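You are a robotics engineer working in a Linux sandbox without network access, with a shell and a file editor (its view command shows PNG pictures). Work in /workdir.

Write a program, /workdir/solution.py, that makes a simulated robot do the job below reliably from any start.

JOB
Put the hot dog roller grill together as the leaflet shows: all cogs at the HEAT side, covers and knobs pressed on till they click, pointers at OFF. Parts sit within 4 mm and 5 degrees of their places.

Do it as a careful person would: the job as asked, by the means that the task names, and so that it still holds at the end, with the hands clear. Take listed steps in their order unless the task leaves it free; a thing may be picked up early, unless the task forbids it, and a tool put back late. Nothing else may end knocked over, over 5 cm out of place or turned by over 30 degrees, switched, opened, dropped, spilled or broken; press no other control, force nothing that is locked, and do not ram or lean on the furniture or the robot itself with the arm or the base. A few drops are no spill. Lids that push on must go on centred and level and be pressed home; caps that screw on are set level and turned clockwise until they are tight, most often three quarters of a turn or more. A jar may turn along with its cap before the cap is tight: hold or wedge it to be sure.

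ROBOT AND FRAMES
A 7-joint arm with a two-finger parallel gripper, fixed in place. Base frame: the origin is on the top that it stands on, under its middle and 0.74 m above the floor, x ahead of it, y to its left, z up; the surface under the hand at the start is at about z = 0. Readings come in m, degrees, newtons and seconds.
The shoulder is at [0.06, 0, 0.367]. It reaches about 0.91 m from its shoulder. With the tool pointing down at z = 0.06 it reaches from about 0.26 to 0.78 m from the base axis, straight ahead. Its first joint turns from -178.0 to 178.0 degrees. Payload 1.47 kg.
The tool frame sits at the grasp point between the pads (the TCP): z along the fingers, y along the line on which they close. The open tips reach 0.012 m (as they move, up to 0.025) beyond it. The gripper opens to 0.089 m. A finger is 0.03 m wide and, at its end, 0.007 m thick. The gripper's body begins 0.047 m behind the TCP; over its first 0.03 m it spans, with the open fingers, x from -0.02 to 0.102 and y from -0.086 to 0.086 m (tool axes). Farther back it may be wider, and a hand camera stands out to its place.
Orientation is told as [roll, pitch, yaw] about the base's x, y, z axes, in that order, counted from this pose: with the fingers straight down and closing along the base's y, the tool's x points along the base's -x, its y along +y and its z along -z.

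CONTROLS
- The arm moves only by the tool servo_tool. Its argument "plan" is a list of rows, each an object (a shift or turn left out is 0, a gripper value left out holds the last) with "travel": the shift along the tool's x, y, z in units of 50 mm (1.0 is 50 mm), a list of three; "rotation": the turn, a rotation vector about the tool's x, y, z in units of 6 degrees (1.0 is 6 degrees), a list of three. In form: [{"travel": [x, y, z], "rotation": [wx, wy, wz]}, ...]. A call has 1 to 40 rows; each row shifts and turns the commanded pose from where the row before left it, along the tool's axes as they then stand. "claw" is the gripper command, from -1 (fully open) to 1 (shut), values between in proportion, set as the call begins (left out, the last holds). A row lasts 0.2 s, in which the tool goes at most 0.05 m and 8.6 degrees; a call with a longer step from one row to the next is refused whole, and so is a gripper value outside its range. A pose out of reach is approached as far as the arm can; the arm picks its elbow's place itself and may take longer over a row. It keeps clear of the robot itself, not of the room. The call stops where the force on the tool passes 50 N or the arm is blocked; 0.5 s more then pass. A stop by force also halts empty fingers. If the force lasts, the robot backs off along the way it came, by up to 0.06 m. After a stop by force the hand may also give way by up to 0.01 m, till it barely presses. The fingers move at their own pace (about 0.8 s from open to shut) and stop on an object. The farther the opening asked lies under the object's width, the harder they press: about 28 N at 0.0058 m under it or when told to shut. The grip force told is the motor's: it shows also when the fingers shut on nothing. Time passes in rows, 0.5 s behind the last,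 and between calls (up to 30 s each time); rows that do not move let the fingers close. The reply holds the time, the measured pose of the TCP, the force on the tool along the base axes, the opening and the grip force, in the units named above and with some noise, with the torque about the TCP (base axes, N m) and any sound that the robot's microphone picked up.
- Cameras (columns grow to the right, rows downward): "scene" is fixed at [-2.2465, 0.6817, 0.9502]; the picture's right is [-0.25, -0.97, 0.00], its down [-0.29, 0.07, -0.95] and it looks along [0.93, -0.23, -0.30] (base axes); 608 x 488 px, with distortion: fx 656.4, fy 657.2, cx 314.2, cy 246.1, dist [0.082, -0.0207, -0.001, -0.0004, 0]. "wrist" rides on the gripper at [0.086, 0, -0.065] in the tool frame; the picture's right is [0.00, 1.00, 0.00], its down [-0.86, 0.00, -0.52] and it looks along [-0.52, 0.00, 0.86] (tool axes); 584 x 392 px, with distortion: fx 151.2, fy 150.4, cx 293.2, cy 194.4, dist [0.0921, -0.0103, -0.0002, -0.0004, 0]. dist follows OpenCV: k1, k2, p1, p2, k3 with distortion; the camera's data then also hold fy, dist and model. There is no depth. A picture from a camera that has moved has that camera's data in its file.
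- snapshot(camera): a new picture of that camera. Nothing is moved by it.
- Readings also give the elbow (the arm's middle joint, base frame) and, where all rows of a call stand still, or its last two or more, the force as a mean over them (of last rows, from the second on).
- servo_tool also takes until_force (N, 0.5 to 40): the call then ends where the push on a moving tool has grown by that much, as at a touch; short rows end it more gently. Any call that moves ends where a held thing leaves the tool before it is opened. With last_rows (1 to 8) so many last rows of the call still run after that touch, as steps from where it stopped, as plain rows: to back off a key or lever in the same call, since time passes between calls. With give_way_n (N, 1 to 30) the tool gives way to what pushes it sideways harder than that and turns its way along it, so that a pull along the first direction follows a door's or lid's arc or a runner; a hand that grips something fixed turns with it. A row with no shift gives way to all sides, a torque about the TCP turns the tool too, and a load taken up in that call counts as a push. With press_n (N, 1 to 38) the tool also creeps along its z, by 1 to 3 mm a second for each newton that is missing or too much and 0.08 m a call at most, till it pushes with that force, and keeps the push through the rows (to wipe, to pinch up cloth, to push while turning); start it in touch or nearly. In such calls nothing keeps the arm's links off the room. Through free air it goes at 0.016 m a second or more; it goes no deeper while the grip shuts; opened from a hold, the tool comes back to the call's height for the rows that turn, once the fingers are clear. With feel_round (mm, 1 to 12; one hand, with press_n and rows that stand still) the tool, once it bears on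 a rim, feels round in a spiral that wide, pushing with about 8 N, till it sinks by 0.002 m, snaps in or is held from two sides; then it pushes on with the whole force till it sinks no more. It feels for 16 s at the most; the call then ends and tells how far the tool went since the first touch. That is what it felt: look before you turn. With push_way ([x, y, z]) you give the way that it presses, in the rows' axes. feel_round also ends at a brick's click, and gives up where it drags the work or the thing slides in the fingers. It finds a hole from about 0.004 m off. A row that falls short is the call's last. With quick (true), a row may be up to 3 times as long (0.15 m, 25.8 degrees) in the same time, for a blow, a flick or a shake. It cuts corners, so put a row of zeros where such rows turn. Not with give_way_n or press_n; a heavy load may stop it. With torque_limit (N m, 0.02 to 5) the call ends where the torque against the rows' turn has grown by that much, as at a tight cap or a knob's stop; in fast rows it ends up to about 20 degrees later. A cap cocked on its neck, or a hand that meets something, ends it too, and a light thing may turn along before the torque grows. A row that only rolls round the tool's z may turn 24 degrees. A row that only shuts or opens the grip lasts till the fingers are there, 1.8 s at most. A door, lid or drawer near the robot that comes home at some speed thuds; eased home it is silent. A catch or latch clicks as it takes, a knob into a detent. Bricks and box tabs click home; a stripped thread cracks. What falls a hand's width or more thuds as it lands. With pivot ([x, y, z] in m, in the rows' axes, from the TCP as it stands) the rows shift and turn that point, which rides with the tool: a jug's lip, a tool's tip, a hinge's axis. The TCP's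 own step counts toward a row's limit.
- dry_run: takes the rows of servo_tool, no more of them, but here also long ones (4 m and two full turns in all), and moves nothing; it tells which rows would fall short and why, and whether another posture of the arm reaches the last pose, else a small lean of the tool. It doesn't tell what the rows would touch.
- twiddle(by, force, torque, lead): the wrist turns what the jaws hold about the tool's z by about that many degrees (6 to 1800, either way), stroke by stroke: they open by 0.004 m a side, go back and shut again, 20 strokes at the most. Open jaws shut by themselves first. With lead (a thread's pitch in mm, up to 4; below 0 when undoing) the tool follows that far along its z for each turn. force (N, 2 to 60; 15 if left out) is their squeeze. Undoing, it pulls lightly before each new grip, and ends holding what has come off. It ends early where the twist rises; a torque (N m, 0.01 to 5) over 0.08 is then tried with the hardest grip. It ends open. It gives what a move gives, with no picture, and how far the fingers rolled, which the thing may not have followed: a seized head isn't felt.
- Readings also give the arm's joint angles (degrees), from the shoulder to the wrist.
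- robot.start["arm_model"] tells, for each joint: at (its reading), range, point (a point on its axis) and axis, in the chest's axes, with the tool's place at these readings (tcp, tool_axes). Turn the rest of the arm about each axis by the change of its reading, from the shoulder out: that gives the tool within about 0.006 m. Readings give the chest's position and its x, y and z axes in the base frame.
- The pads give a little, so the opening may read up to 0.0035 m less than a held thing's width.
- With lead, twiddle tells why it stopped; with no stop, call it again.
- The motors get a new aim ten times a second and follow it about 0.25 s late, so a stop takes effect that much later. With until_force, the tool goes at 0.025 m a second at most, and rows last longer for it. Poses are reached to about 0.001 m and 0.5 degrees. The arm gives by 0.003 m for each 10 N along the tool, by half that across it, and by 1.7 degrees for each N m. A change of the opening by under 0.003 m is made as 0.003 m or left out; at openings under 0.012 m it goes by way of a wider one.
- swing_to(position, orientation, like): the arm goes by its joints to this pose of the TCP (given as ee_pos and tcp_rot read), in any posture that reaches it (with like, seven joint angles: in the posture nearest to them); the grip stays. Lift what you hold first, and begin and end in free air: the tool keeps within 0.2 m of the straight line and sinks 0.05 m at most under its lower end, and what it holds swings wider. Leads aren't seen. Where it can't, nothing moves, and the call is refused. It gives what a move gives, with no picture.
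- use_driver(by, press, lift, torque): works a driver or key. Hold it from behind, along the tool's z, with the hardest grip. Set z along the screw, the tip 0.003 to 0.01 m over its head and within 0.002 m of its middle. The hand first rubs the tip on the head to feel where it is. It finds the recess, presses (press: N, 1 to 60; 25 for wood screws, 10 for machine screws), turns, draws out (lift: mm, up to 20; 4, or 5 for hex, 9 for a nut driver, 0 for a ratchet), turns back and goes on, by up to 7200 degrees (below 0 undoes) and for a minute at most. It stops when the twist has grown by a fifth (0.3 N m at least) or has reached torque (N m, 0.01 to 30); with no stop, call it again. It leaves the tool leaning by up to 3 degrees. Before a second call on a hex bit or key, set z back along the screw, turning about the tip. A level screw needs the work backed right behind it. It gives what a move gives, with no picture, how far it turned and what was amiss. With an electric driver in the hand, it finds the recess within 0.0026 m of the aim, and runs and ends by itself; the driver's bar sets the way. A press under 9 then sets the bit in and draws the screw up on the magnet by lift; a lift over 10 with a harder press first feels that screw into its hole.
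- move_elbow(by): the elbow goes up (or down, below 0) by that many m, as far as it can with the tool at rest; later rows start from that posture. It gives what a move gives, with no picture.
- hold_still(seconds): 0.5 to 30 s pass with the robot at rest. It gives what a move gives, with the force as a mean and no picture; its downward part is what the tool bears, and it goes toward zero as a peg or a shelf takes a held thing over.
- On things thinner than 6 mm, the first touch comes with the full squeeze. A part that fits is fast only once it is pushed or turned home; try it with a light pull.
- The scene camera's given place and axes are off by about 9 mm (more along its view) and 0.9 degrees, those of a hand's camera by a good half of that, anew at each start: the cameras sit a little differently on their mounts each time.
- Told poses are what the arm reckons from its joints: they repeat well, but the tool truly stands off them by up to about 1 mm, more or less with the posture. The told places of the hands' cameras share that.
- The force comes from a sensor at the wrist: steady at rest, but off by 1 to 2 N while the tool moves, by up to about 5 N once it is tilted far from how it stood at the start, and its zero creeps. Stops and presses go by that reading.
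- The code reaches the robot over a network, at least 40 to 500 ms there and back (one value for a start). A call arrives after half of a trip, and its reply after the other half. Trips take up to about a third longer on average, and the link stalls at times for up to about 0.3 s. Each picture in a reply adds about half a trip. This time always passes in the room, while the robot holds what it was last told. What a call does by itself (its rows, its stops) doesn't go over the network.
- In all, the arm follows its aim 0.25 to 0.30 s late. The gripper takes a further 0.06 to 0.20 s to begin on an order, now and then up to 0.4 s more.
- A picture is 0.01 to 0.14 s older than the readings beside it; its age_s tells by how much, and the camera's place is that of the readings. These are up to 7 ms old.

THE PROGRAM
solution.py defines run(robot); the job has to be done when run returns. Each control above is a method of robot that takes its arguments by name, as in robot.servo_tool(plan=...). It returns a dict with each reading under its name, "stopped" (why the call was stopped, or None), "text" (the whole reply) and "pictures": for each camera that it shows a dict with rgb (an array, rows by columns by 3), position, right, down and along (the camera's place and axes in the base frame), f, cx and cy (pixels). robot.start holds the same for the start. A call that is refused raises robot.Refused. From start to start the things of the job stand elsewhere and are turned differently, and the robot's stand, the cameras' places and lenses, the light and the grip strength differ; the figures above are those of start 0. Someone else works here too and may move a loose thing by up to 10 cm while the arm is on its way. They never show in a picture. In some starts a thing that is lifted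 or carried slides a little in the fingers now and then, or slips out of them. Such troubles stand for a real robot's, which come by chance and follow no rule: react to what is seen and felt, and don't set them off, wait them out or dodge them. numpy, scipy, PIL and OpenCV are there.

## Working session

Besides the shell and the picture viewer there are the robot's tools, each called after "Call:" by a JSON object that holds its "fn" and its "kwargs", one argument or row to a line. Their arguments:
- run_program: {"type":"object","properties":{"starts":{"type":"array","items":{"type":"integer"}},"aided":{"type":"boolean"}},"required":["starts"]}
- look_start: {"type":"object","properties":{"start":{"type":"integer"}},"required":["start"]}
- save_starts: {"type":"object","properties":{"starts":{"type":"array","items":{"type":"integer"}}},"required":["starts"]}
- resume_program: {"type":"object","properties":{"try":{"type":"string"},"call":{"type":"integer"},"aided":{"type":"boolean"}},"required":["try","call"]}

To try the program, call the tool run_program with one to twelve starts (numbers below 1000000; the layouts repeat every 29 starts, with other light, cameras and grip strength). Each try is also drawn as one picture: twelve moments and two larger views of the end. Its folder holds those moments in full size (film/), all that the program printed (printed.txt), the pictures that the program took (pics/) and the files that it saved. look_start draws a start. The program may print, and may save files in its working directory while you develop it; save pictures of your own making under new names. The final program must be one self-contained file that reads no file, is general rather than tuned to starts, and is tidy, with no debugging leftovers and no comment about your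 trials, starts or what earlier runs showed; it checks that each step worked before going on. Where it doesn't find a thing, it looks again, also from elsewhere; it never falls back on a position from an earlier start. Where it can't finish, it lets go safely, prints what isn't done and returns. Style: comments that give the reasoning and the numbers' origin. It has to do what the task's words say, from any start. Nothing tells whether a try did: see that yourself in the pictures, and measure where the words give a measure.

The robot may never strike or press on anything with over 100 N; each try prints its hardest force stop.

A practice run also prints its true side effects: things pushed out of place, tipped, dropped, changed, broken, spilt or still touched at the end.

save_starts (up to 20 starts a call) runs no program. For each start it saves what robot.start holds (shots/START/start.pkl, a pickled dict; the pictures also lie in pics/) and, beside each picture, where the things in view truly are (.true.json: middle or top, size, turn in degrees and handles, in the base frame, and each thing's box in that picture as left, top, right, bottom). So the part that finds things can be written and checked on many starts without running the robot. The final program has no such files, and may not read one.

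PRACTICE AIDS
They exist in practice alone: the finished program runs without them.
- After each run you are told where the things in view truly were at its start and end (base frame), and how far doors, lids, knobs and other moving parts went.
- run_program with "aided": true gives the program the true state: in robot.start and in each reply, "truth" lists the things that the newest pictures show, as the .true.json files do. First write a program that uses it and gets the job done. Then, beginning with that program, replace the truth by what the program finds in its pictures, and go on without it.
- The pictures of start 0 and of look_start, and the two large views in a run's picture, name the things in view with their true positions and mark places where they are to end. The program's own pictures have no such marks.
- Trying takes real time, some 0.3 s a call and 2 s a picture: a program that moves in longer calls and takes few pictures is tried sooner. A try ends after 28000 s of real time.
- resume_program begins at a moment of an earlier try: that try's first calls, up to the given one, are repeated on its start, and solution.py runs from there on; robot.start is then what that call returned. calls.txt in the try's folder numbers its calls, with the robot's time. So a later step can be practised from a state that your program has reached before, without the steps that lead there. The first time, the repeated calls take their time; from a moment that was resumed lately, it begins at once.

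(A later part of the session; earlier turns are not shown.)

```bash
cd /workdir && cat src/d_arm.py src/e_room.py
```

```text
# ---------------------------------------------------------------- the arm

SHOULDER = np.array([0.06, 0.0, 0.367])
# From the arm's model: shoulder to elbow, elbow to joint 6, joint 6 to the tool's
# axis, and from there to the TCP.
UPPER_ARM, FOREARM, CRANK, HAND = 0.2977, 0.3512, 0.076, 0.247
OPEN = 0.0888
STILL = {'travel': [0, 0, 0]}


class Trouble(Exception):
    """A step did not go as planned; the caller looks again and retries."""


def polar(T):
    """Distance (m) and bearing (degrees) of a pose from the shoulder's upright."""
    v = T[:2, 3] - SHOULDER[:2]
    return np.hypot(*v), heading(v)


def hand_pose(r, bearing, z, roll=0.0, lean=0.0, side=0.0):
    """Fingers down, leaning outward and to the left (degrees). At roll 0 the camera
    is on the outer side."""
    return (frame(*SHOULDER[:2], z, bearing) @ frame(r) @ tilt(side, -lean)
            @ frame(yaw=180 - roll) @ DOWN)


def stance(T):
    """The arguments of hand_pose for a pose."""
    r, bearing = polar(T)
    R = frame(yaw=-bearing) @ T
    x, y, z = R[:3, 2]
    lean, side = np.array([x, y]) * np.degrees(np.arccos(np.clip(-z, -1, 1))) / max(np.hypot(x, y), 1e-9)
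    roll = -heading((tilt(-side, lean) @ R)[:, 0])
    return np.array([r, bearing, T[2, 3], roll, lean, side])


def moved(T, r, bearing, roll):
    """A pose brought to another place round the shoulder, with the tool's tilt as it is,
    so that a held part stays level."""
    return hand_pose(r, bearing, T[2, 3], roll) @ inv(hand_pose(*stance(T)[:4])) @ T


def sweep(A, B, steps=(0.02, 3, 0.02, 10, 10)):
    """Poses from A to B round the shoulder, at most so far apart in distance, bearing,
    height, roll and tilt. The roll never passes the wrist's stop at 180 degrees."""
    a, b = (np.r_[stance(T)[:4], Rotation.from_matrix(
        (inv(hand_pose(*stance(T)[:4])) @ T)[:3, :3]).as_rotvec(degrees=True)] for T in (A, B))
    s = np.linspace(a, b, int(max(abs(b - a) / np.r_[steps, steps[4], steps[4]])) + 2)
    poses = np.tile(np.eye(4), (len(s), 1, 1))
    poses[:, :3, :3] = (Rotation.from_rotvec(np.outer(s[:, 1] + 180 - s[:, 3], [0, 0, 1]), degrees=True)
                        .as_matrix() @ DOWN[:3, :3] @ Rotation.from_rotvec(s[:, 4:], degrees=True).as_matrix())
    bearing = np.radians(s[:, 1])
    poses[:, :3, 3] = np.c_[SHOULDER[:2] + s[:, :1] * np.c_[np.cos(bearing), np.sin(bearing)], s[:, 2]]
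    return poses


def wrist(T):
    """Distance from the shoulder's upright and height over the shoulder of joint 6."""
    x, y, z = T[:3, 3] - HAND * T[:3, 2] - SHOULDER
    lean = np.radians(stance(T)[4])
    return np.hypot(x, y) - CRANK * np.cos(lean), z - CRANK * np.sin(lean)


def posture(T):
    """Rough joint angles for a pose, with the elbow up. The constants are the angles
    between the links and the joints' zeros."""
    out, up = wrist(T)
    d = np.clip(np.hypot(out, up), 0.06, UPPER_ARM + FOREARM - 1e-6)
    upper = heading([up, out]) - np.degrees(np.arccos(
        (UPPER_ARM ** 2 + d ** 2 - FOREARM ** 2) / (2 * UPPER_ARM * d)))
    bend = np.degrees(np.arccos(
        (d ** 2 - UPPER_ARM ** 2 - FOREARM ** 2) / (2 * UPPER_ARM * FOREARM)))
    _, bearing, _, roll, lean, _ = stance(T)
    return np.array([bearing, upper - 10.2, 0, bend + 22.9, 0, 167.2 - lean - upper - bend, roll])


def forearm(T):
    """Points along the middle of the links from the elbow to the hand."""
    bearing, upper = np.radians(posture(T)[:2] + [0, 10.2])
    elbow = SHOULDER + UPPER_ARM * np.array(
        [np.sin(upper) * np.cos(bearing), np.sin(upper) * np.sin(bearing), np.cos(upper)])
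    return np.linspace(elbow, T[:3, 3] - HAND * T[:3, 2], 12)


class Arm:
    """The robot's controls in terms of 4 x 4 poses."""

    def __init__(self, robot):
        self.robot, self.state = robot, robot.start
        self.aim = self.tool        # the commanded pose, from which servo rows count
        self.mount = np.eye(4)      # the error of the wrist camera's mount
        self.width = None           # of what the fingers hold
        self.clicked = False        # whether a snap was heard, and no pop since

    @property
    def tool(self):
        T = np.eye(4)
        T[:3, :3] = Rotation.from_euler('xyz', self.state['tcp_rot'], degrees=True).as_matrix()
        T[:3, 3] = self.state['ee_pos']
        return T @ DOWN

    @property
    def gap(self):
        return self.state['finger_gap']

    @property
    def down(self):
        """Straight down in the tool's axes."""
        return (-self.aim[2, :3]).tolist()

    def note(self, reply, aim):
        self.state, self.aim = reply, aim
        heard = reply.get('heard') or ''
        if 'snap' in heard or 'pop' in heard:
            self.clicked = heard.rfind('snap') > heard.rfind('pop')
        # Shut fingers that have lost their thing go on to an opening of 0.
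        if self.width and self.gap < self.width / 2:
            self.width, self.aim = None, self.tool
            raise Trouble('it slipped out of the fingers')

    def look(self):
        picture = self.robot.snapshot(camera='wrist')['pictures']['wrist']
        return View(picture, self.tool, self.gap, self.mount)

    def fingers(self, gap):
        self.width = None
        self.note(self.robot.servo_tool(plan=[STILL], claw=1 - 2 * gap / OPEN), self.aim)

    def servo(self, target, step=0.03, **options):
        """Go straight at about step m a row, and come to rest. Close to the shoulder the
        arm can only fold far enough with its elbow out to one side."""
        for _ in range(2):
            self.run_rows(target, step, options)
            if not any(key.startswith('out of reach') for key in self.state):
                return
            self.aim = self.tool
            if self.state['joint angles'][3] < 170:
                break
            self.note(self.robot.move_elbow(by=-0.08), self.aim)
        raise Trouble('the arm fell short')

    def run_rows(self, target, step, options):
        start, move = self.aim, inv(self.aim) @ target
        distance, angle = apart(start, target)
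        n = int(np.clip(np.ceil(max(distance / step, angle / 7)), 1, 38))
        shift, turn = move[:3, 3], Rotation.from_matrix(move[:3, :3]).as_rotvec()
        rows = [{'travel': (Rotation.from_rotvec(-k / n * turn).apply(shift) / n / 0.05).tolist(),
                 'rotation': (np.degrees(turn) / n / 6).tolist()} for k in range(n)]
        self.note(self.robot.servo_tool(plan=rows + [STILL] * 2, **options), target)
        stopped = self.state['stopped']
        # Giving way moves the commanded pose, and in free air the tool is where that is.
        astray = distance < 0.001 if stopped else apart(self.tool, target)[0] > 0.0015
        if 'give_way_n' in options or astray:
            self.aim = self.tool
        elif stopped:
            # The commanded pose stays on the line, as far along as the tool got.
            part = apply(inv(start), self.tool[:3, 3]) @ shift / distance ** 2
            self.aim = start @ nudge(part * np.r_[shift, turn])
        if stopped and not options:
            raise Trouble('the arm met something')

    def press(self, force):
        """Bear down for 2 s. The arm bends sideways as it pushes, so it gives way to the sides."""
        self.note(self.robot.servo_tool(plan=[STILL] * 10, press_n=force, push_way=self.down,
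                                        give_way_n=3), self.aim)
        self.aim = self.tool

    def swing(self, target):
        """Go by the joints. Servo moves let the elbow drift; low over the work it is
        brought back by only 15 degrees a time, so that the hand keeps its way."""
        like = posture(target)
        if min(target[2, 3], self.aim[2, 3]) < 0.28:
            drift = self.state['joint angles'] - posture(self.aim)
            like += drift * (1 - 15 / max(abs(drift[2]), 15))
        angles = Rotation.from_matrix((target @ DOWN)[:3, :3]).as_euler('xyz', degrees=True)
        self.note(self.robot.swing_to(position=target[:3, 3].tolist(), like=like.tolist(),
                                      orientation=angles.tolist()), target)
        if self.state['stopped']:
            self.aim = self.tool
            raise Trouble('the arm met something on its way')

    def glide(self, target):
        """Go round the shoulder through free air, in steps so short that a swing sags by
        under 1 cm, or half of that with a part. Swings can't fold the arm as tightly as
        the servo does."""
        steps = (0.08, 30, 0.13, 45, 15) if self.width else (0.13, 50, 0.13, 110, 25)
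        for pose in sweep(self.aim, target, steps)[1:]:
            try:
                if posture(pose)[3] < 176:
                    self.swing(pose)
                    continue
            except self.robot.Refused:
                pass
            self.servo(pose)


# ---------------------------------------------------------------- the room

BASE = np.eye(4)
# The robot's stand has a plate under which parts can lie, a foot, and the arm's column.
STAND = [box((-135, 133), (-133, 213), (70, 100)), box((-90, 90), (-90, 90), (0, 70)),
         box((2, 118), (-58, 58), (100, 440))]
# The leaflet covers 420 x 193 mm of the table; its face is 303 mm long and leans back 29 degrees.
LEAFLET_FOOT = (0.42, 0.193)
LEAFLET_FACE = frame(y=-0.0965) @ tilt(about_x=-29)
LEAFLET_BOX = box((-210, 210), (0, 150), (0, 303))


def spot_grill(views):
    """The middle of the largest patch of red within the arm's reach."""
    ground = Ground(views, table_hue(views), SHOULDER, 0.64, z=0.06, cell=0.008)
    red = cv2.blur(ground.red, (25, 25))
    return frame(*ground.points[np.unravel_index(red.argmax(), red.shape)][:2])


def find_grill(view, seed, reach, yaws, screens=()):
    """The grill's pose within so many mm of a seed and 15 degrees of some turns of it;
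    and the fit's share."""
    ranges, fits = {0: (reach, 5), 1: (reach, 5), 5: (15, 3)}, []
    for yaw in yaws:
        pose = search([view], grill_edges, seed @ frame(yaw=yaw), ranges, screens)[0]
        fits.append(fit([view], grill_edges, pose, (10, 10, 10, 0, 0, 3), (4, 3, 2, 1.5), screens))
    return max(fits, key=lambda f: f[1])


def calibrate(close, others, grill):
    """Find the camera's mount and the grill's pose from views with the wrist at several rolls."""
    seen = []
    for view in close:
        pose = search([view], grill_edges, grill, {0: (21, 3), 1: (21, 3), 2: (10, 5), 5: (2, 2)})[0]
        seen.append(fit([view], grill_edges, pose, (10, 10, 10, 0, 0, 2))[0])
    # A shift of the camera moves the grill's image by as much, in the camera's axes.
    A = np.vstack([np.c_[np.eye(3)[:, :2], -view.eye[:3, :3]] for view in close])
    x = np.linalg.lstsq(A, np.concatenate([T[:3, 3] for T in seen]), rcond=None)[0]
    close[0].mount[:] = close[0].mount @ frame(*x[2:])
    grill = frame(*x[:2], 0, heading(sum(T[:, 0] for T in seen)))
    return fit(close + others, grill_edges, grill, (5, 5, 0, 0, 0, 2), (4, 3, 2, 1.5), calibrate=True)


class Room:
    """What is known of the table and the things on it."""

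    def __init__(self, views, grill):
        self.hue = table_hue(views)
        self.grill = grill
        self.loose = []         # (kind, pose) of the parts on the table
        self.placed = []        # (kind, pose on the grill) of the parts that are in
        self.failures = []      # tool poses that did not work
        self.mirages = []       # poses at which a close look or the fingers found no part
        ground = self.ground = Ground(views, self.hue, (0.25, 0), 0.9)
        # The table is the rectangle round the large bare patches.
        bare = cv2.morphologyEx(ground.bare.astype(np.uint8), cv2.MORPH_OPEN, np.ones((7, 7)))
        patches = [p for p in cv2.findContours(bare, cv2.RETR_EXTERNAL, cv2.CHAIN_APPROX_NONE)[0]
                   if cv2.contourArea(p) * ground.cell ** 2 > 0.03]
        middle, size, yaw = cv2.minAreaRect(np.vstack(patches)[..., ::-1].copy())
        self.table = (frame(*ground.origin + np.multiply(middle, ground.cell), 0, yaw),
                      np.outer([-0.5, 0.5], [*np.multiply(size, ground.cell), 2]))
        # The leaflet is the one large gap in it besides the grill and the stand.
        known = np.min([distance(ground.points * [1, 1, 0] + [0, 0, z], T, b) for T, b, z in
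                        [(grill, GRILL_BODY, 0.02), (BASE, STAND[0], 0.08)]], 0) < 0.01
        gap = ~ground.bare & ~known & (distance(ground.points, *self.table) < 0.03)
        ground.seen[:] = True
        x, y, yaw = ground.match(gap, *LEAFLET_FOOT, np.arange(0, 180, 2), 1)[0]
        foot = min((frame(x, y, 0, yaw + a) for a in (0, 180)),
                   key=lambda T: apply(inv(T), grill[:3, 3])[1])
        self.leaflet = foot @ LEAFLET_FACE

    def screens(self):
        """What can hide a loose part."""
        return ([(self.grill, b) for b in GRILL_SOLIDS[:3]] + [(BASE, b) for b in STAND]
                + [(self.leaflet, LEAFLET_BOX)])

    def fitted(self):
        """The parts that are in, as (pose, box)."""
        return [(self.grill @ pose, kind.bulk) for kind, pose in self.placed]

    def lying(self, kind):
        return [pose for other, pose in self.loose if other is kind]

    def forget(self, pose):
        self.loose = [item for item in self.loose if item[1] is not pose]

    def obstacles(self):
        return (self.screens() + [(self.grill, b) for b in GRILL_SOLIDS[3:]] + self.fitted()
                + [(pose, kind.bulk) for kind, pose in self.loose])

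    def heights(self):
        """A map of how high things may be, with 16 mm to spare round them. Anywhere a small
        part may have been put, and what isn't bare may be a roller's cog in the cradle.
        The leaflet and the arm's column are too high to pass over."""
        ground = self.ground
        heights = np.where(cv2.blur(1.0 * ground.bare, (3, 3)) > 0.5, 0.022, 0.04)
        for T, b in [(self.grill, b) for b in GRILL_SOLIDS] + self.fitted() + [(BASE, STAND[0])]:
            points = apply(T, corners(b))
            outline_ = cv2.convexHull(((points[:, :2] - ground.origin) / ground.cell)[:, ::-1].round().astype(np.int32))
            heights = np.maximum(heights, cv2.fillConvexPoly(0 * heights, outline_, points[:, 2].max()))
        return cv2.dilate(heights, cv2.getStructuringElement(cv2.MORPH_ELLIPSE, (9, 9)))

    def is_taken(self, kind, pose):
        """Whether a part there would lie in something that is known already."""
        marks, margin = apply(pose, filled(kind.bulk, 0.01)), 0.004
        if not on_table(kind, pose):
            # It rests on something, so only its core has to be clear.
            marks, margin = (marks + kind.middle(pose)) / 2, 0
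        return np.mean(np.min([distance(marks, *o) for o in self.obstacles()], 0) < margin) > 0.15

    def doubt(self, pose):
        return sum(0.3 for T in self.mirages if np.linalg.norm((T - pose)[:3, 3]) < 0.012)

    def stray(self, views, kind, goal, around):
        """The likeliest pose, with its share, of a part that was lost near a point and may
        lie on other things, or have fallen into its place."""
        screens = self.screens()
        if kind is PAN:
            spots = [(*around[:2], z) for z in (0.025, 0.05, 0.075)]
        else:
            spots = black_spots(views, self.hue, around, screens, self.obstacles(), [(BASE, b) for b in STAND])
            spots = [spot for spot in spots if distance(spot, *self.table) < -0.01]
            spots.append(apply(self.grill @ goal, kind.anchor))
        found = detect_tilted(kind, views, spots, screens + self.fitted())
        print('    strays', [(_f(kind.middle(p), 0, 1000), round(float(sh), 2), int(self.is_taken(kind, p))) for p, sh in found[:5]])  # DEV
        return [(pose, share) for pose, share in found
                if share - self.doubt(pose) / 3 > max(kind.likely, 0.55) and not self.is_taken(kind, pose)][:1]

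    def take_stock(self, views, wanted, middle=SHOULDER, reach=1.0, strays=()):
        """Bring the map up to date, and the loose parts within some reach of a point. wanted
        lists the kind of each part that isn't in yet; strays are of the first of these kinds."""
        screens = self.screens()
        low, high = (Ground(views, self.hue, (0.25, 0), 0.9, z, screens=screens) for z in (0.014, 0.022))
        self.ground.bare = np.where(low.seen, low.bare, self.ground.bare)
        known, self.loose = self.loose, []
        # Rollers come early: side by side they look like the pan, and their cogs like knobs.
        for kind in (COVER, ROLLER, PAN, KNOB):
            ground = high if kind.rest else low
            for layer in (ground.solid, ground.dark):
                layer *= distance(ground.points, *self.table) < -0.015
            found = detect(kind, views, ground, screens) if kind in wanted else []
            found = [(T, share) for T, share in found if np.hypot(*(T[:3, 3] - middle)[:2]) < reach]
            for p, sh in found: print('    stock', kind.name, p[:3, 3].round(3), round(heading(p[:, 0])), round(sh, 2))  # DEV
            # A freer fit flatters a stray. What these views missed stays on the list unless bare
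            # table shows in its place.
            found += [(T, share - 0.1) for T, share in strays if kind is wanted[0]]
            found += [(T, 0.48) for other, T in known if other is kind and solidity(kind, T, ground) > 0.3]
            for pose, _ in sorted(found, key=lambda f: self.doubt(f[0]) - f[1]):
                if len(self.lying(kind)) < wanted.count(kind) and not self.is_taken(kind, pose):
                    self.loose.append((kind, pose))
```

```bash
cd /workdir && cat src/f_plan.py
```

```text
# ---------------------------------------------------------------- planning

first = operator.itemgetter(0)
CARRY = 0.175       # at this height of the TCP a held part clears the grill by 2 cm


def aloft(T):
    return raised(T, max(CARRY - T[2, 3], 0))


@functools.cache
def hand_points(gap):
    """Points (tool frame) through the hand, with 2 mm to spare. The fingers' last 8 mm
    are left out, which come close to what a part lies on by design."""
    half = gap / 2 / MM
    camera = apply(frame(0.086, 0, -0.065) @ tilt(about_y=-31),
                   filled(box((-19, 19), (-19, 19), (-25, 2)), 0.02))
    boxes = [box((-22, 22), (-56, 56), (-77, -45)), box((-38, 38), (-56, 56), (-200, -75)),  # body
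             box((-60, 85), (-20, 20), (-124, -82)),                    # the camera's bracket
             box((-14, 14), (-55 - 0.76 * half, 55 + 0.76 * half), (-75, -33))]     # knuckles
    for s in (-1, 1):
        boxes += [box((-15, 15), (s * half, s * (half + 8)), (-5, 17)),
                  box((-16, 16), (s * half, s * (half + 16)), (-35, -5))]
    return np.vstack([camera] + [filled(b, 0.02) for b in boxes])


def strain(T):
    """A cost for how near a pose is to the arm's limits; infinite beyond them."""
    roll, lean, side = stance(T)[3:]
    out, up = wrist(T)
    # Margins in cm to the stretched arm, and to the folded one (found by dry runs).
    margins = 100 * np.array([0.643 - np.hypot(out, up), out - 0.105])
    # Folded that tightly, the elbow goes out to the side, which uses up some of the roll.
    if abs(roll) > (160 if np.hypot(out, up) > 0.14 else 110) or margins.min() < 0:
        return np.inf
    return 2 * (roll / 160) ** 4 + np.hypot(lean, 1.5 * side) / 10 + np.sum(np.maximum(2.5 - margins, 0) ** 2) / 2


def crowding(room, poses, points, margin, but=None):
    """A cost for how far within a margin the points that ride with the tool, and the
    forearm, come to things in any of some poses; infinite if they touch."""
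    points = apply(np.asarray(poses), points)
    gaps = [distance(points, T, b).min() for T, b in room.obstacles() if T is not but]
    gaps.append(distance(np.vstack([forearm(T) for T in poses]),
                         room.leaflet, LEAFLET_BOX).min() - 0.055)
    if min(gaps) < 0:
        return np.inf
    # Walls stand right behind some of the table's edges, so it goes beyond them only if it must.
    overhang = max(1 + distance(points, *room.table).max() / 0.015, 0)
    return 4 * np.sum(np.maximum(1 - np.array(gaps) / margin, 0) ** 2) + min(4 * overhang ** 2, 25 + overhang)


def stand(room, T, gap, but=None):
    """The cost of going down to a tool pose and working there."""
    cost = strain(T)
    tips = apply(T, corners(box((-15, 15), (-7 - gap / 2 / MM, 7 + gap / 2 / MM), (25, 25))))
    if cost == np.inf or min(tips[:, 2].min(), apply(T, hand_points(gap))[:, 2].min() - 0.002) < 0.0015:
        return np.inf
    cost += sum(6 for F in room.failures if np.all(np.less(apart(F, T), (0.015, 8))))
    return cost + crowding(room, [raised(T, dz) for dz in (0, 0.04, 0.08, 0.12)],
                           hand_points(gap), 0.015, but)


def easiest(room, kind, pose, grasp, gap, but=None):
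    """The cost of a grasp on a part at a pose, and the likeness of the part that suits it best."""
    return min(((stand(room, pose @ like @ grasp, gap, but), like) for like in kind.likenesses),
               key=first)


def ways_in(room, kind, goal):
    """For each grasp that can put a part at its goal: (cost, grasp, its pose on the grill)."""
    ways, stray = [], max(room.lying(kind), key=lambda T: T[2, 3], default=None)
    for grasp, cost in kind.grasps():
        more, like = easiest(room, kind, room.grill @ goal, grasp, kind.release, stray)
        if more < np.inf:
            ways.append((cost + more, grasp, goal @ like))
    return sorted(ways, key=first)


def best_way(room, kind, pose, ways):
    """The cheapest of some ways for a part that lies at a pose, with the pick's cost added."""
    best = (np.inf, None, None)
    for cost, grasp, end in ways:
        if cost < best[0]:
            more, like = easiest(room, kind, pose, grasp, kind.opening, pose)
            best = min(best, (cost + more, like @ grasp, end @ inv(like)), key=first)
    return best


def is_free(room, kind, spot, but):
    """Whether a spot has bare table and room for the fingers, but for the part itself."""
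    patch = apply(spot, filled(kind.bulk + np.outer([-1, 1], [0.025, 0.025, 0]), 0.01))
    bare = room.ground.read(room.ground.bare.view(np.uint8), patch) > 0
    bare |= distance(patch, but, kind.bulk) < 0.015
    return bare.all() and all(distance(patch, *o).min() > 0 for o in room.obstacles() if o[0] is not but)


def free_spots(room, kind, pose):
    """Poses on bare table in easy reach for a part that is at a pose, the nearest first."""
    spots = [frame(*hand_pose(r, bearing, 0)[:2, 3], kind.heights[0], yaw)
             for r in np.arange(0.3, 0.66, 0.05) for bearing in range(-110, 111, 5)
             for yaw in range(0, 360, 30)]
    spots.sort(key=lambda T: np.linalg.norm(T[:2, 3] - pose[:2, 3]))
    return (spot for spot in spots if distance(spot[:3, 3], *room.table) < -0.12 and is_free(room, kind, spot, pose))


def picks(room, kind, pose, but):
    """The best of the grasps that can take a part at a pose."""
    grasps = [(cost + stand(room, pose @ like @ grasp, kind.opening, but), like @ grasp)
              for grasp, cost in kind.grasps() for like in kind.likenesses]
    grasps.sort(key=first)
    return [grasp for cost, grasp in grasps if cost < grasps[0][0] + 2]


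def fingertip(T, point):
    """The tool as it is turned in T, with the lowest edge of its shut fingers at a point."""
    edge = [-0.015, -0.007] * np.clip(T[2, :2] / 0.1, -1, 1)
    return shifted(T, point - apply(T, [*edge, TIP]))


# What to do with a part: 'fit' it, 'park' it on the table, 'drag' it there, or 'flip' it.
Move = collections.namedtuple('Move', 'how grasp end')


def way_round(room, kind, pose, ways):
    """For a part that can't go in as it lies: a spot from which it can."""
    grasps = picks(room, kind, pose, pose)
    for bound in (6, np.inf):
        for spot in free_spots(room, kind, pose) if grasps else ():
            grasp = next((g for g in grasps if stand(room, spot @ g, kind.opening, pose) < bound), None)
            if grasp is not None and best_way(room, kind, spot, ways)[0] < ways[0][0] + bound:
                return Move('park', grasp, spot)


def way_up(room, pose):
    """For a knob that has fallen over: take it with the hand pitched one way and set it down
    pitched the other. It drops upright from 45 degrees; from its head that takes two goes."""
    middle, fallen = KNOB.middle(pose), np.degrees(np.arccos(max(pose[2, 2], -1)))
    sides = range(0, 360, 15) if fallen > 150 else [heading(pose[:, 2])]
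    options = []
    # The camera limits the pitch to -30 degrees, the wrist to 55.
    for side, sign, pitch in itertools.product(sides, (1, -1), (-30, -15, 0, 15, 35, 55)):
        # The tips reach 8 mm past its middle, and stay over what it lies on.
        tool = frame(*middle, side + 90 + 90 * sign) @ pinch(0, 0, 0, pitch) @ frame(z=0.008)
        lowest = middle[2] - 0.008 * np.cos(np.radians(pitch)) - corner_drop(pitch) * MM
        tool = raised(tool, max(apply(pose, KNOB.body)[:, 2].min() + 0.0025 - lowest, 0))
        last = np.clip(pitch + sign * fallen, -30, 55)
        left = fallen - abs(last - pitch)
        cost = stand(room, tool, KNOB.opening, pose) + left / 10 + 10 * (left > 42)
        options.append((cost, inv(pose) @ tool, last))
    cost, grasp, last = min(options, key=first)
    for spot in free_spots(room, KNOB, pose) if cost < np.inf else ():
        r, bearing = polar(spot)
        end = hand_pose(r, bearing, 0, 0, last) @ inv(grasp)
        end = shifted(end, spot[:3, 3] - KNOB.middle(end))
        end = raised(end, -min(apply(end, KNOB.body)[:, 2].min(),
                               apply(end @ grasp, [[-0.015, 0, TIP], [0.015, 0, TIP]])[:, 2].min() - 0.002))
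        if (last < 0 or r > 0.48) and stand(room, end @ grasp, KNOB.opening, pose) < 9:
            return Move('park', grasp, end)


def way_flat(room, pose):
    """For a cover on its edge: set it down leaning 36 degrees; from 28 on it tips over."""
    upper = frame(z=0.008) @ tilt(about_x=-90 * np.sign(pose[2, 1]))
    grasp = min((upper @ like @ pinch(-14, 0, 3, pitch) for like in COVER.likenesses for pitch in (0, 15)),
                key=lambda g: stand(room, pose @ g, COVER.opening, pose))
    for spot in free_spots(room, COVER, pose) if stand(room, pose @ grasp, COVER.opening, pose) < np.inf else ():
        end = COVER.lie(*spot[:3, 3], frame(yaw=heading(spot[:, 0])) @ tilt(about_x=36) @ inv(upper) @ frame(z=0.008))
        if stand(room, raised(end, 0.01) @ grasp, COVER.span(grasp), pose) < 15:
            return Move('park', grasp, end)


# A cover is turned over end for end. It is taken by its end with the camera as low as it can be.
END_GRASP = pinch(-82, 0, 2.5 + corner_drop(-30), -30)


def somersault(pose):
    """Tool poses that turn over a cover held by END_GRASP, in the place where it lies. The hand
    pitches until the cover leans 12 degrees past upright, with its free end on the table. Then it
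    goes down in an arc round that end, and the cover swivels between the pads."""
    hinge = pose @ frame(-0.104)

    def tool(slope, pitch):
        # The middle of the patch that the pads touch, on the cover and on the fingers.
        held = apply(hinge @ tilt(about_y=-slope), [0.194, 0, 0.005])
        T = pose @ pinch(0, 0, 0, pitch)
        return shifted(T, held - apply(T, [0.006, 0, TIP - 0.005]))

    down = [tool(*step) for step in ((78, 72), (67, 72), (56, 65), (43, 50), (25, 25), (4, 0))]
    return [raised(pose @ END_GRASP, 0.21), raised(down[0], 0.025)], down


def way_over(room, pose):
    """For a cover on its back: turn it over, if need be after moving it to where that can be done."""
    def cost(spot):
        up, down = somersault(spot)
        # The wrist has the most room when the cover points at the robot.
        return (stand(room, spot @ END_GRASP, COVER.opening, pose) + abs(stance(spot @ END_GRASP)[3]) / 3
                + max(map(strain, up + down)) + crowding(room, up + down, hand_points(COVER.width), 0.03, pose))

    spot = min((pose @ like for like in COVER.likenesses), key=cost)
    if on_table(COVER, pose) and cost(spot) < 35:
        return Move('flip', inv(pose) @ spot @ END_GRASP, spot)
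    grasps = picks(room, COVER, pose, pose)
    for bound in (17, 30):
        for spot in free_spots(room, COVER, pose):
            if min(cost(spot @ like) for like in COVER.likenesses) < bound:
                for grasp in grasps:
                    if stand(room, spot @ grasp, COVER.opening, pose) < bound:
                        return Move('park', grasp, spot)
    raise Trouble('there is no room to turn it over')


def drag_tools(room, kind, pose):
    """The best few (cost, tool pose) for pressing on a part's top. A lean lengthens the reach,
    and beside the grill the hand has to be square with it."""
    rise = kind.top - kind.bulk.mean(0)[2] if upright(pose) else 0.015
    tools = []
    for along in (0, -0.07, 0.07) if kind.size[0] > 0.18 else (0,):
        top = shifted(pose, kind.middle(pose) - pose[:3, 3] + along * pose[:3, 0] + [0, 0, rise])
        r, bearing = polar(top)
        square = (bearing - heading(room.grill[:, 0])) % 90
        for way in itertools.product((0, -90, 90, *(square + np.arange(-180, 180, 90))),
                                     (0, -15, 15, -30, 25, 35, -45, 45), (0, -15, 15, -30, 30)):
            T = fingertip(hand_pose(r, bearing, 0, *way), top[:3, 3])
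            tools.append((stand(room, T, 0, pose) + 50 * abs(along), T))
    return sorted(tools, key=first)[:12]


def way_to_drag(room, kind, pose):
    """For a part that the fingers can't get round, too far out or too close to something:
    they press on its top and slide it to where they can."""
    tools, marks = drag_tools(room, kind, pose), filled(kind.bulk, 0.02)
    level = kind.lie(*kind.foot(pose), frame(yaw=heading(pose[:, 0])))
    grasps = [like @ grasp for grasp, _ in kind.grasps() for like in kind.likenesses]
    options = []
    for length, turn in itertools.product((0.05, 0.09, 0.13, 0.17, 0.21), range(-165, 181, 15)):
        by = -length * frame(yaw=polar(pose)[1] + turn)[:3, 0]
        swept = apply(np.linspace(pose, shifted(pose, by), 8), marks)
        gaps = np.min([distance(swept, *o) for o in room.obstacles() if o[0] is not pose], 0)
        if gaps.min() > min(gaps[0].min(), 0) - 0.002 and 0.24 < polar(shifted(pose, by))[0] < 0.7:
            # What isn't bare, and is neither known nor in its shade, may be the cradle.
            unknown = ((gaps > 0.02) & (distance(swept, pose, kind.bulk) > 0.015)
                       & (room.ground.read(room.ground.bare.view(np.uint8), swept) == 0))
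            options.append((length + abs(turn) / 5000 + 2 * unknown.mean(), by))
    for bound, (_, by) in itertools.product((12, 40), sorted(options, key=first)):
        cost, tool = min(((cost + stand(room, shifted(T, by), 0, pose), T) for cost, T in tools), key=first)
        if cost < bound + 3 and any(stand(room, shifted(level, by) @ grasp, kind.opening, pose) < bound
                                    for grasp in grasps[::1 + len(grasps) // 40]):
            if all(stand(room, shifted(tool, k * by), 0, pose) < np.inf for k in (0.25, 0.5, 0.75)):
                return Move('drag', inv(pose) @ tool, shifted(pose, by))


def next_move(room, kind, pose, ways):
    if kind in (KNOB, COVER) and not upright(pose):
        move = (way_up if kind is KNOB else way_flat)(room, pose)
    else:
        cost, grasp, end = best_way(room, kind, pose, ways)
        # One that leans is laid flat first, where it can be seen exactly.
        move = Move('fit', grasp, end) if cost < np.inf and is_level(pose) else way_round(room, kind, pose, ways)
    move = move or way_to_drag(room, kind, pose)
    if not move:
        raise Trouble('the fingers cannot get at it')
    return move


def vantages(room, view, points, height, count, variant):
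    """Hand poses that between them show the most of some points, from near by and more than
    once. Each variant has other poses to choose from."""
    poses = [hand_pose(r + 0.033 * (variant % 3), bearing + 5 * variant % 12, height, roll + 20 * (variant % 4))
             for r in np.arange(0.2, 0.61, 0.1) for bearing in range(-120, 120, 12) for roll in (-120, -30, 60)]
    screens = room.screens() + room.fitted()
    merit = np.array([v.sees(points, screens) * ramp(np.linalg.norm(points - v.eye[:3, 3], axis=1), 2.4 * height, height)
                      for v in map(view.imagined, poses)])
    need, chosen = np.ones(len(points)), []
    while len(chosen) < count and merit.any():
        k = np.argmax(merit @ need)
        if strain(poses[k]) + crowding(room, [poses[k]], hand_points(OPEN), 0.03) < 3:
            chosen.append(poses[k])
            need *= 1 - 0.9 * merit[k]
        merit[k] = 0
    return sorted(chosen, key=lambda T: polar(T)[1])


def best_route(room, routes, points):
    """Of some (cost, waypoints), the waypoints that are cheapest with crowding added."""
    best, least = None, np.inf
    for cost, way in sorted(routes, key=first):
        if cost < least:
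            poses = np.vstack([sweep(*leg) for leg in itertools.pairwise(way)])
            cost += crowding(room, poses, points, 0.02)
            if cost < least and all(strain(T) < np.inf for T in poses):
                best, least = way, cost
    return best


def high_routes(A, B):
    """The direct way at carrying height or above, and ways by an arc nearer to the robot
    or higher up."""
    A, B = aloft(A), aloft(B)
    yield 0, [A, B]
    for r, z in itertools.product((0.45, 0.36, 0.28), (CARRY, 0.24, 0.34)):
        arc = [hand_pose(r, s[1], z, s[3]) for s in (stance(A), stance(B))]
        yield 0.5 + 10 * (z - CARRY), [A, *arc, B]


def low_routes(room, A, B, points, load):
    """Ways for a part, whose points are the load, that keep low and over bare table for as
    long as they can, so that little harm is done if it slips."""
    heights = room.heights()
    a, b = stance(A), stance(B)
    vias = itertools.product(np.arange(0.25, 0.66, 0.1), np.linspace(a[1], b[1], 5), (a[3], b[3]))
    for corners_ in [[A, B]] + [[A, moved(B, *via), B] for via in vias]:
        legs = [sweep(*leg) for leg in itertools.pairwise(corners_)]
        poses = np.vstack(legs)
        at = apply(poses, points)
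        needed = poses[:, 2, 3] + (room.ground.read(heights, at) + 0.015 - at[..., 2]).max(1)
        # It goes up only once, just before it has to.
        low, high = max(needed[0], A[2, 3]), max(needed.max(), A[2, 3], B[2, 3])
        k = np.argmax(np.append(needed[1:] > low + 0.004, True))
        ends = np.cumsum([len(leg) for leg in legs]) - 1
        way = ([at_height(poses[i], low) for i in [0, *ends[ends < k], k]]
               + [at_height(poses[i], high) for i in [k, *ends[ends > k]]])
        at = apply(poses, load)
        travel = np.linalg.norm(np.diff(at, axis=0), axis=-1).mean(1)
        under = room.ground.read(heights, at[1:]).mean(1) - heights.min()
        yield 5 * np.sum(travel * (1 + 60 * under + (np.arange(len(travel)) >= k))), way
```

```bash
cd /workdir && cat src/g_job.py
```

```text
# ---------------------------------------------------------------- the job

# The leaflet's steps in their order, with each part's pose on the grill.
STEPS = ([(PAN, frame(0, 0.03, 0.05))]
         + [(ROLLER, frame(0.0004, y * MM, 0.086)) for y in (102, 66, 30, -6, -42)]
         + [(COVER, frame(x, 0.03, 0.1, 90)) for x in (-0.12, 0.12)]
         + [(KNOB, frame(x, -0.108, 0.0504, 90)) for x in (-0.085, 0.085)])


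class Job:
    def __init__(self, robot):
        self.arm = Arm(robot)
        self.room = None
        self.held = None        # (kind, its pose in the tool's frame)
        self.view = None        # the latest one
        self.focus = None       # where to look first if something goes wrong
        self.lost = None        # where a part was lost last
        self.surveys = 0

    @property
    def wanted(self):
        """The kinds of the parts that aren't in yet."""
        return [kind for kind, _ in STEPS[len(self.room.placed) if self.room else 0:]]

    def missing(self, kind):
        return len(self.room.lying(kind)) < self.wanted.count(kind)

    # ------------------------------------------------------------ looking

    def look(self):
        self.view = self.arm.look()
        return self.view

    def look_from(self, pose):
        """A view from high up, before the room is known."""
        self.arm.glide(pose)
        self.arm.servo(pose)
        return self.look()

    def begin(self, attempt):
        """Find the grill, calibrate the camera on it, and map the table."""
        arm = self.arm
        arm.mount[:] = np.eye(4)
        arm.servo(at_height(arm.aim, 0.4))
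        views = [self.look_from(hand_pose(0.36, polar(arm.aim)[1] + (0, 40, -40)[attempt], 0.4, 0, 10))]
        bearing = polar(spot_grill(views))[1] + 8 * attempt
        views += [self.look_from(hand_pose(0.42, bearing + turn, 0.36, 0, 20)) for turn in (45, -45, 0)]
        grill, share = find_grill(views[-1], spot_grill(views), 60, range(0, 360, 30))
        print('first', share)  # DEV
        if share > 0.55:
            r, bearing = polar(grill)
            close = [self.look_from(hand_pose(max(r, 0.28), bearing, 0.24, roll)) for roll in (-100, 0, 100)]
            grill, share = calibrate(close, views, grill)
            print('grill', grill[:2, 3].round(4), round(heading(grill[:, 0]), 1), round(share, 2), (arm.mount[:3, 3] / MM).round(1), Rotation.from_matrix(arm.mount[:3, :3]).as_rotvec(degrees=True).round(2))  # DEV
            _pk.dump((grill, arm.mount), open('cal.pkl', 'wb'))  # DEV
        if share < 0.7:
            raise Trouble('the grill is not to be seen')
        self.room = Room(views + close, grill)
        self.room.take_stock(views + close, self.wanted)

    def survey(self, around=None):
        """Look over the table in reach, or round a pose, from other places each time."""
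        room = self.room
        points = np.dstack([room.ground.points[..., :2], room.heights()])[::8, ::8].reshape(-1, 3)
        middle, reach = (SHOULDER, 0.86) if around is None else (around[:3, 3], 0.2)
        points = points[(distance(points, *room.table) < 0)
                        & (np.linalg.norm((points - middle)[:, :2], axis=1) < reach)]
        self.surveys += 1
        poses = vantages(room, self.view, points, *((0.28, 6) if around is None else (0.22, 4)), self.surveys)
        print('  survey', around is None, [tuple(float(x) for x in stance(T)[[0, 1, 3]].round(2)) for T in poses])  # DEV
        views = []
        for pose in poses:
            self.travel(pose)
            views.append(self.look())
        kind, goal = STEPS[len(room.placed)]
        near = room.grill if around is None else around
        strays = room.stray(views, kind, goal, near[:3, 3]) if self.missing(kind) else ()
        room.take_stock(views, self.wanted, middle, reach + 0.1, strays)

    def refind_grill(self):
        """It stands loose, so it may have been moved."""
        room = self.room
        r, bearing = polar(room.grill)
        self.travel(hand_pose(max(r, 0.28), bearing, 0.28))
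        view, screens = self.look(), room.fitted()
        grill, share = fit([view], grill_edges, room.grill, (3, 3, 0, 0, 0, 1), (4, 3, 2), screens)
        print('  refind grill', ((inv(room.grill) @ grill)[:3, 3] / MM).round(1), round(share, 2))  # DEV
        if share < 0.8:
            found, better = find_grill(view, room.grill, 110, (-30, 0, 30))
            if better > share + 0.1:
                grill = fit([view], grill_edges, at_height(found, 0), (5, 5, 0, 0, 0, 1))[0]
        if np.any(np.greater(apart(grill, room.grill), (0.002, 0.7))):
            room.grill = grill

    def local_grill(self, view):
        """The grill as a close view shows it; a part in that view shares its errors."""
        room = self.room
        screens = room.fitted() + ([(view.tool @ self.held[1], self.held[0].bulk)] if self.held else [])
        grill, share = fit([view], grill_edges, room.grill, (1, 1, 0.5, 0, 0, 0.2), screens=screens)
        shown = sum(len(P) for _, P, _ in visible_edges(view, grill_edges, room.grill, screens))
        print('  local grill', ((inv(room.grill) @ grill)[:3, 3] / MM).round(1), round(heading((inv(room.grill) @ grill)[:, 0]), 2), round(share, 2), shown)  # DEV
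        if shown > 40 and share < 0.45:
            raise Trouble('the grill is not where it was')
        return grill

    def refind(self, kind, pose, views):
        """Settle a loose part on close views; whoever else works here may have moved it."""
        plain = on_table(kind, pose)
        screens = self.room.screens() if plain else []
        guesses = [at_height(pose, z) for z in kind.heights] if plain and kind.rest else [pose]
        found, share = max((locate(kind, views, T, screens) for T in guesses), key=lambda f: f[1])
        print('  refind', ((inv(pose) @ found)[:3, 3] / MM).round(1), round(heading((inv(pose) @ found)[:, 0]), 1), round(found[2, 2], 1), round(share, 2), self.err(kind, found))  # DEV
        if share > (kind.likely - 0.1 if plain else 0.7):
            pose[:] = kind.refine(found, views, screens)
        elif plain:
            self.room.forget(pose)
            self.room.mirages.append(pose)
            raise Trouble('it is not where it was seen')

    def measure_grip(self, view):
        """See how the part sits in the fingers, in which it may slide."""
        kind, grip = self.held
        pose, share = kind.in_hand(view, view.tool @ grip, self.room.screens() + self.room.fitted())
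        new = inv(view.tool) @ pose
        print('  grip', ((new[:3, 3] - grip[:3, 3]) / MM).round(1), Rotation.from_matrix(new[:3, :3] @ grip[:3, :3].T).as_rotvec(degrees=True).round(1), round(share, 2), self.err(kind, pose, view.tool))  # DEV
        if share > 0.4:
            self.held = kind, new

    # ------------------------------------------------------------ moving

    def load(self, sag=True):
        """Points through what the hand holds, in the tool's frame."""
        if not self.held:
            return np.zeros((0, 3))
        kind, grip = self.held
        return apply(grip, filled(kind.bulk - np.outer([sag, 0], [0, 0, kind.sag]), 0.02))

    def way_out(self, points):
        """Where to go up from; what lies under the stand's plate is drawn out first."""
        start = self.arm.aim
        ways = [(0, start)]
        for yaw, length in itertools.product(range(0, 360, 45), (0.02, 0.05)):
            way = frame(yaw=heading(start[:, 0]) + yaw)[:3, 0]
            ways.append((3 + 30 * length, shifted(start, way * length)))
        best, least = start, np.inf
        for cost, T in sorted(ways, key=first):
            if cost < least:
                poses = np.vstack([sweep(start, T)[1:], sweep(T, aloft(T))])
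                cost += strain(aloft(T)) + crowding(self.room, poses, points, 0.008)
                if cost < least:
                    best, least = T, cost
        return best

    def travel(self, target):
        """Go to a pose, leaving and arriving upright. Low down, the last stretch ends at a touch."""
        arm, room = self.arm, self.room
        hand = hand_points(round(arm.gap, 3))
        start = self.way_out(np.vstack([hand, self.load(sag=False)]))
        if start is not arm.aim:
            print('  draw out', ((start - arm.aim)[:3, 3] / MM).round())  # DEV
            arm.servo(start, 0.01)
        # The tips stand 8 mm beyond the hand's points.
        points = np.vstack([hand, self.load(), [[0, 0, TIP]]])
        way = self.held and best_route(room, low_routes(room, start, target, points, self.load()), points)
        if self.held: print('  route', way and [(float(round(polar(T)[0], 2)), round(polar(T)[1]), round(T[2, 3] / MM)) for T in way])  # DEV
        way = way or best_route(room, high_routes(start, target), points)
        if not way:
            raise Trouble('the way is blocked')
        for pose in way:
            distance, angle = apart(arm.aim, pose)
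            if angle > 1 or np.hypot(*(pose - arm.aim)[:2, 3]) > 0.005:
                arm.glide(pose)
            elif distance > 0.0005:
                arm.servo(pose, 0.02 if self.held else 0.03)
        arm.servo(target, **({'step': 0.005, 'until_force': 8} if arm.aim[2, 3] > target[2, 3] + 0.002 else {}))
        if np.any(np.greater(apart(arm.tool, target), (0.005, 2))):
            raise Trouble('the arm met something')

    def touch(self, target):
        """Bring the shut fingers down onto something that should be at a tool pose."""
        self.arm.servo(raised(target, -0.006), 0.002, until_force=3)
        return self.arm.tool[2, 3] - target[2, 3]

    # ------------------------------------------------------------ picking

    def approach(self, kind, pose, plan, again=True):
        """Go over a part and see exactly how it lies. Returns the move that plan makes of that."""
        arm = self.arm
        self.focus = pose
        self.travel(raised(pose @ plan(pose).grasp, 0.1))
        views = [self.look()]
        self.refind(kind, pose, views)
        move = plan(pose)
        print('  plan', move.how, _f(stance(pose @ move.grasp), 2), _f(stance((self.room.grill if move.how == 'fit' else BASE) @ move.end @ move.grasp), 2))  # DEV
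        arm.fingers(0 if move.how == 'drag' else kind.opening)
        if np.any(np.greater(apart(arm.aim, raised(pose @ move.grasp, 0.1)), (0.03, 20))):
            self.travel(raised(pose @ move.grasp, 0.1))
        arm.servo(raised(pose @ move.grasp, 0.035))
        before = pose.copy()
        self.refind(kind, pose, [self.look()] + views)
        if apart(before, pose)[1] > 25:
            if not again:
                raise Trouble('it is not clear how it lies')
            return self.approach(kind, pose, plan, again=False)
        arm.servo(raised(pose @ move.grasp, 0.03))
        return move

    def take(self, kind, pose, grasp):
        arm, room = self.arm, self.room
        target = pose @ grasp
        room.forget(pose)
        room.failures.append(target)
        arm.servo(target, 0.005, until_force=5)
        if apart(arm.tool, target)[0] > 0.003:
            raise Trouble('the fingers met something')
        arm.fingers(0)
        if abs(arm.gap - kind.span(grasp)) > 0.003:
            room.mirages.append(pose)
            arm.fingers(kind.opening)
            raise Trouble('the fingers missed it')
        room.failures.pop()
        arm.width = kind.span(grasp)
        # The fingers have centred the part between them.
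        self.held = kind, inv(grasp) @ frame(z=target[2, 3] - arm.tool[2, 3])
        arm.servo(raised(arm.aim, 0.02), 0.005)
        self.measure_grip(self.look())

    def drag(self, pose, move):
        """4 N let the pads' rubber take a part along."""
        arm = self.arm
        self.touch(pose @ move.grasp)
        arm.servo(shifted(arm.aim, (move.end - pose)[:3, 3]), 0.006,
                  press_n=4, push_way=arm.down, give_way_n=10)
        arm.servo(raised(arm.aim, 0.045))
        pose[:] = move.end

    # ------------------------------------------------------------ putting in

    def let_go(self):
        self.arm.fingers(self.held[0].release)
        self.held = None
        self.arm.servo(raised(self.arm.aim, 0.045), 0.01)

    def park(self, spot):
        """Set the held part down on the table."""
        kind, grip = self.held
        self.focus = spot
        self.travel(raised(spot @ inv(grip), 0.035))
        self.arm.servo(raised(spot @ inv(grip), -0.012), 0.002, until_force=4)
        self.let_go()
        self.room.loose.append((kind, spot))

    def flip(self, spot):
        """Turn the held cover over."""
        up, down = somersault(spot)
        for pose in up:
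            self.arm.servo(pose, 0.02)
        for pose in down:
            self.arm.servo(pose, 0.006)
        self.let_go()
        self.room.loose.append((COVER, spot))

    def lower_in(self, end):
        """Lower the held part onto its place. Returns how far over that it came to rest."""
        arm, room = self.arm, self.room
        kind = self.held[0]

        def place(grill):
            return grill @ end @ inv(self.held[1])

        self.focus = room.grill
        self.travel(raised(place(room.grill), kind.hover + 0.003))
        # A roller has the least play, 3 mm along its axis.
        for shift in (0, 1.2, -1.2):
            if shift:
                arm.servo(raised(place(room.grill), kind.hover + 0.003))
            view = self.look()
            self.measure_grip(view)
            grill = self.local_grill(view)
            target = shifted(place(grill), (grill @ end)[:3, 0] * shift * MM)
            arm.servo(raised(target, kind.hover))
            arm.clicked = False
            arm.servo(raised(target, -0.005), 0.002, until_force=6, give_way_n=2)
            print('  touch at', ((inv(grill) @ arm.tool - inv(grill) @ target)[:3, 3] / MM).round(1), round(apart(arm.tool, target)[1], 1))  # DEV
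            if arm.tool[2, 3] - target[2, 3] < kind.seated:
                return arm.tool[2, 3] - target[2, 3]
        room.failures.append(target)
        raise Trouble('it does not go in')

    def press_home(self, forces):
        for force in forces:
            if not self.arm.clicked:
                self.arm.press(force)

    def feel(self, kind, goal, ways):
        """Press on a part's top with the shut fingers. Returns how much too high it is."""
        arm, room = self.arm, self.room
        top = apply(room.grill @ goal, [0, 0, kind.top])
        target = min((fingertip(room.grill @ end @ grasp, top) for _, grasp, end in ways),
                     key=lambda T: stand(room, T, 0))
        arm.fingers(0)
        self.travel(raised(target, 0.025))
        high = self.touch(target)
        if kind.clicks and high < 0.004:
            self.press_home((18, 26, 34))
        arm.servo(raised(arm.aim, 0.03))
        print('  felt', round(high / MM, 1), arm.clicked)  # DEV
        return high

    def inspect(self, kind, goal):
        """A part's place on the grill and its pose there, as seen from above the spot where it
        was let go or else from two others."""
        room = self.room
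        marks = apply(room.grill @ goal, corners(kind.bulk))
        for vantage in [aloft(self.arm.aim)] + vantages(room, self.view, marks, 0.19, 2, self.surveys):
            self.travel(vantage)
            place = self.local_grill(self.look()) @ goal
            pose = kind.as_fitted(self.view, place, room.fitted())
            if pose is not None:
                return place, pose
        raise Trouble('it is not in its place')

    def put_in(self, goal, end, ways):
        """Fit the held part and check it. One that isn't right counts as loose again."""
        arm, room = self.arm, self.room
        kind = self.held[0]
        high = self.lower_in(end)
        if kind.clicks:
            # Knobs click by 18 N and covers by 24; from 28 on they slide in the fingers.
            self.press_home((14, 20, 26))
        self.let_go()
        place, pose = self.inspect(kind, goal)
        print('  RESULT', kind.name, arm.clicked, ((inv(place) @ pose)[:3, 3] / MM).round(1), round(heading((inv(place) @ pose)[:, 0]), 1), self.err(kind, room.grill @ goal))  # DEV
        good = down = np.all(np.less(apart(pose, place), (0.003, 3)))
        if good and kind.clicks and not arm.clicked:
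            down = abs(self.feel(kind, goal, ways)) < 0.003
            good = arm.clicked
        elif good and kind is ROLLER and abs(high) > 0.0025:
            # It has slid in the fingers, or an axle hangs on a block, 14 mm up.
            good = abs(self.feel(kind, goal, ways)) < 0.003
        if good:
            room.placed.append((kind, goal))
            return
        room.loose.append((kind, pose))
        if kind is COVER and down:
            # A cover that has fallen onto its back looks the same, but does not click.
            self.turn_over(pose)

    # ------------------------------------------------------------ the steps

    def set_aside(self):
        kind, grip = self.held
        for spot in free_spots(self.room, kind, self.arm.tool @ grip):
            if stand(self.room, raised(spot, 0.01) @ inv(grip), kind.release) < 8:
                return self.park(spot)
        raise Trouble('there is no room to set it down')

    def recover(self, kind):
        """Get the hand free and up, and look until all parts of a kind are accounted for."""
        arm, room = self.arm, self.room
        at_grill = self.focus is room.grill
        if self.held and arm.width:
            self.set_aside()
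        elif self.held:
            _drop(self)  # DEV
            self.focus = self.lost = frame(*kind.middle(arm.tool @ self.held[1]))
            self.held = None
            arm.fingers(0)
        if at_grill:
            self.refind_grill()
        for around in (self.focus, None, room.grill if self.lost is None else self.lost):
            self.survey(around)
            if not self.missing(kind):
                break

    def handle(self, kind, pose, plan):
        """Make the move that plan has for a part; for 'fit', as far as taking it."""
        move = self.approach(kind, pose, plan)
        if move.how == 'drag':
            self.drag(pose, move)
        else:
            self.take(kind, pose, move.grasp)
        if move.how == 'park':
            self.park(move.end)
        elif move.how == 'flip':
            self.flip(move.end)
        return move

    def turn_over(self, pose):
        for _ in range(3):
            move = self.handle(COVER, pose, functools.partial(way_over, self.room))
            pose = move.end
            if move.how == 'flip':
                break

    def step(self):
        """One move toward fitting the next part."""
        room, self.focus = self.room, None
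        kind, goal = STEPS[len(room.placed)]
        ways = ways_in(room, kind, goal)
        if not ways:
            raise Trouble('the hand cannot get to its place')
        if not room.lying(kind):
            raise Trouble('it is not to be seen')
        # One that lies on the grill or on top of others is in the way, so it goes first.
        pose = min(room.lying(kind), key=lambda T: (-max(kind.middle(T)[2], 0.026),
                                                    best_way(room, kind, T, ways)[0]))
        move = self.handle(kind, pose, functools.partial(next_move, room, kind, ways=ways))
        if move.how == 'fit':
            self.put_in(goal, move.end, ways)

    def work(self):
        """Go through the steps; a part is given up after 12 moves that didn't fit it."""
        troubled, tries = False, collections.Counter()
        while self.wanted and tries[len(self.wanted)] < (12 if self.room else 3):
            kind = self.wanted[0]
            tries[len(self.wanted)] += 1
            print('==', kind.name, 11 - len(self.wanted))  # DEV
            try:
                if not self.room:
                    self.begin(tries[len(STEPS)] - 1)
                elif troubled:
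                    self.recover(kind)
                troubled = False
                self.step()
            except (Trouble, self.arm.robot.Refused) as trouble:
                print(f'Trouble with the {kind.name}: {trouble}.')
                troubled = True

    def retire(self):
        """Let go of what is held, and lift the hand clear."""
        arm = self.arm
        with contextlib.suppress(Trouble, arm.robot.Refused):
            if self.held and arm.width:
                self.set_aside()
        with contextlib.suppress(Trouble, arm.robot.Refused):
            if self.held and arm.width:
                arm.servo(at_height(arm.aim, 0.02), 0.005, until_force=4)
                self.let_go()
            self.held = None
            if self.room:
                self.travel(at_height(arm.aim, max(arm.aim[2, 3], 0.24)))

    def err(self, kind, pose, axes=None):  # DEV
        return _err(self.arm.robot, kind, pose, axes)  # DEV


def run(robot):
    job = Job(robot)
    job.work()
    job.retire()
    if job.wanted:
        print('Not done:', ', '.join(kind.name for kind in job.wanted))
    if job.room:  # DEV
        job.travel(hand_pose(max(polar(job.room.grill)[0], 0.3), polar(job.room.grill)[1], 0.24))  # DEV
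        _final(job)  # DEV
```

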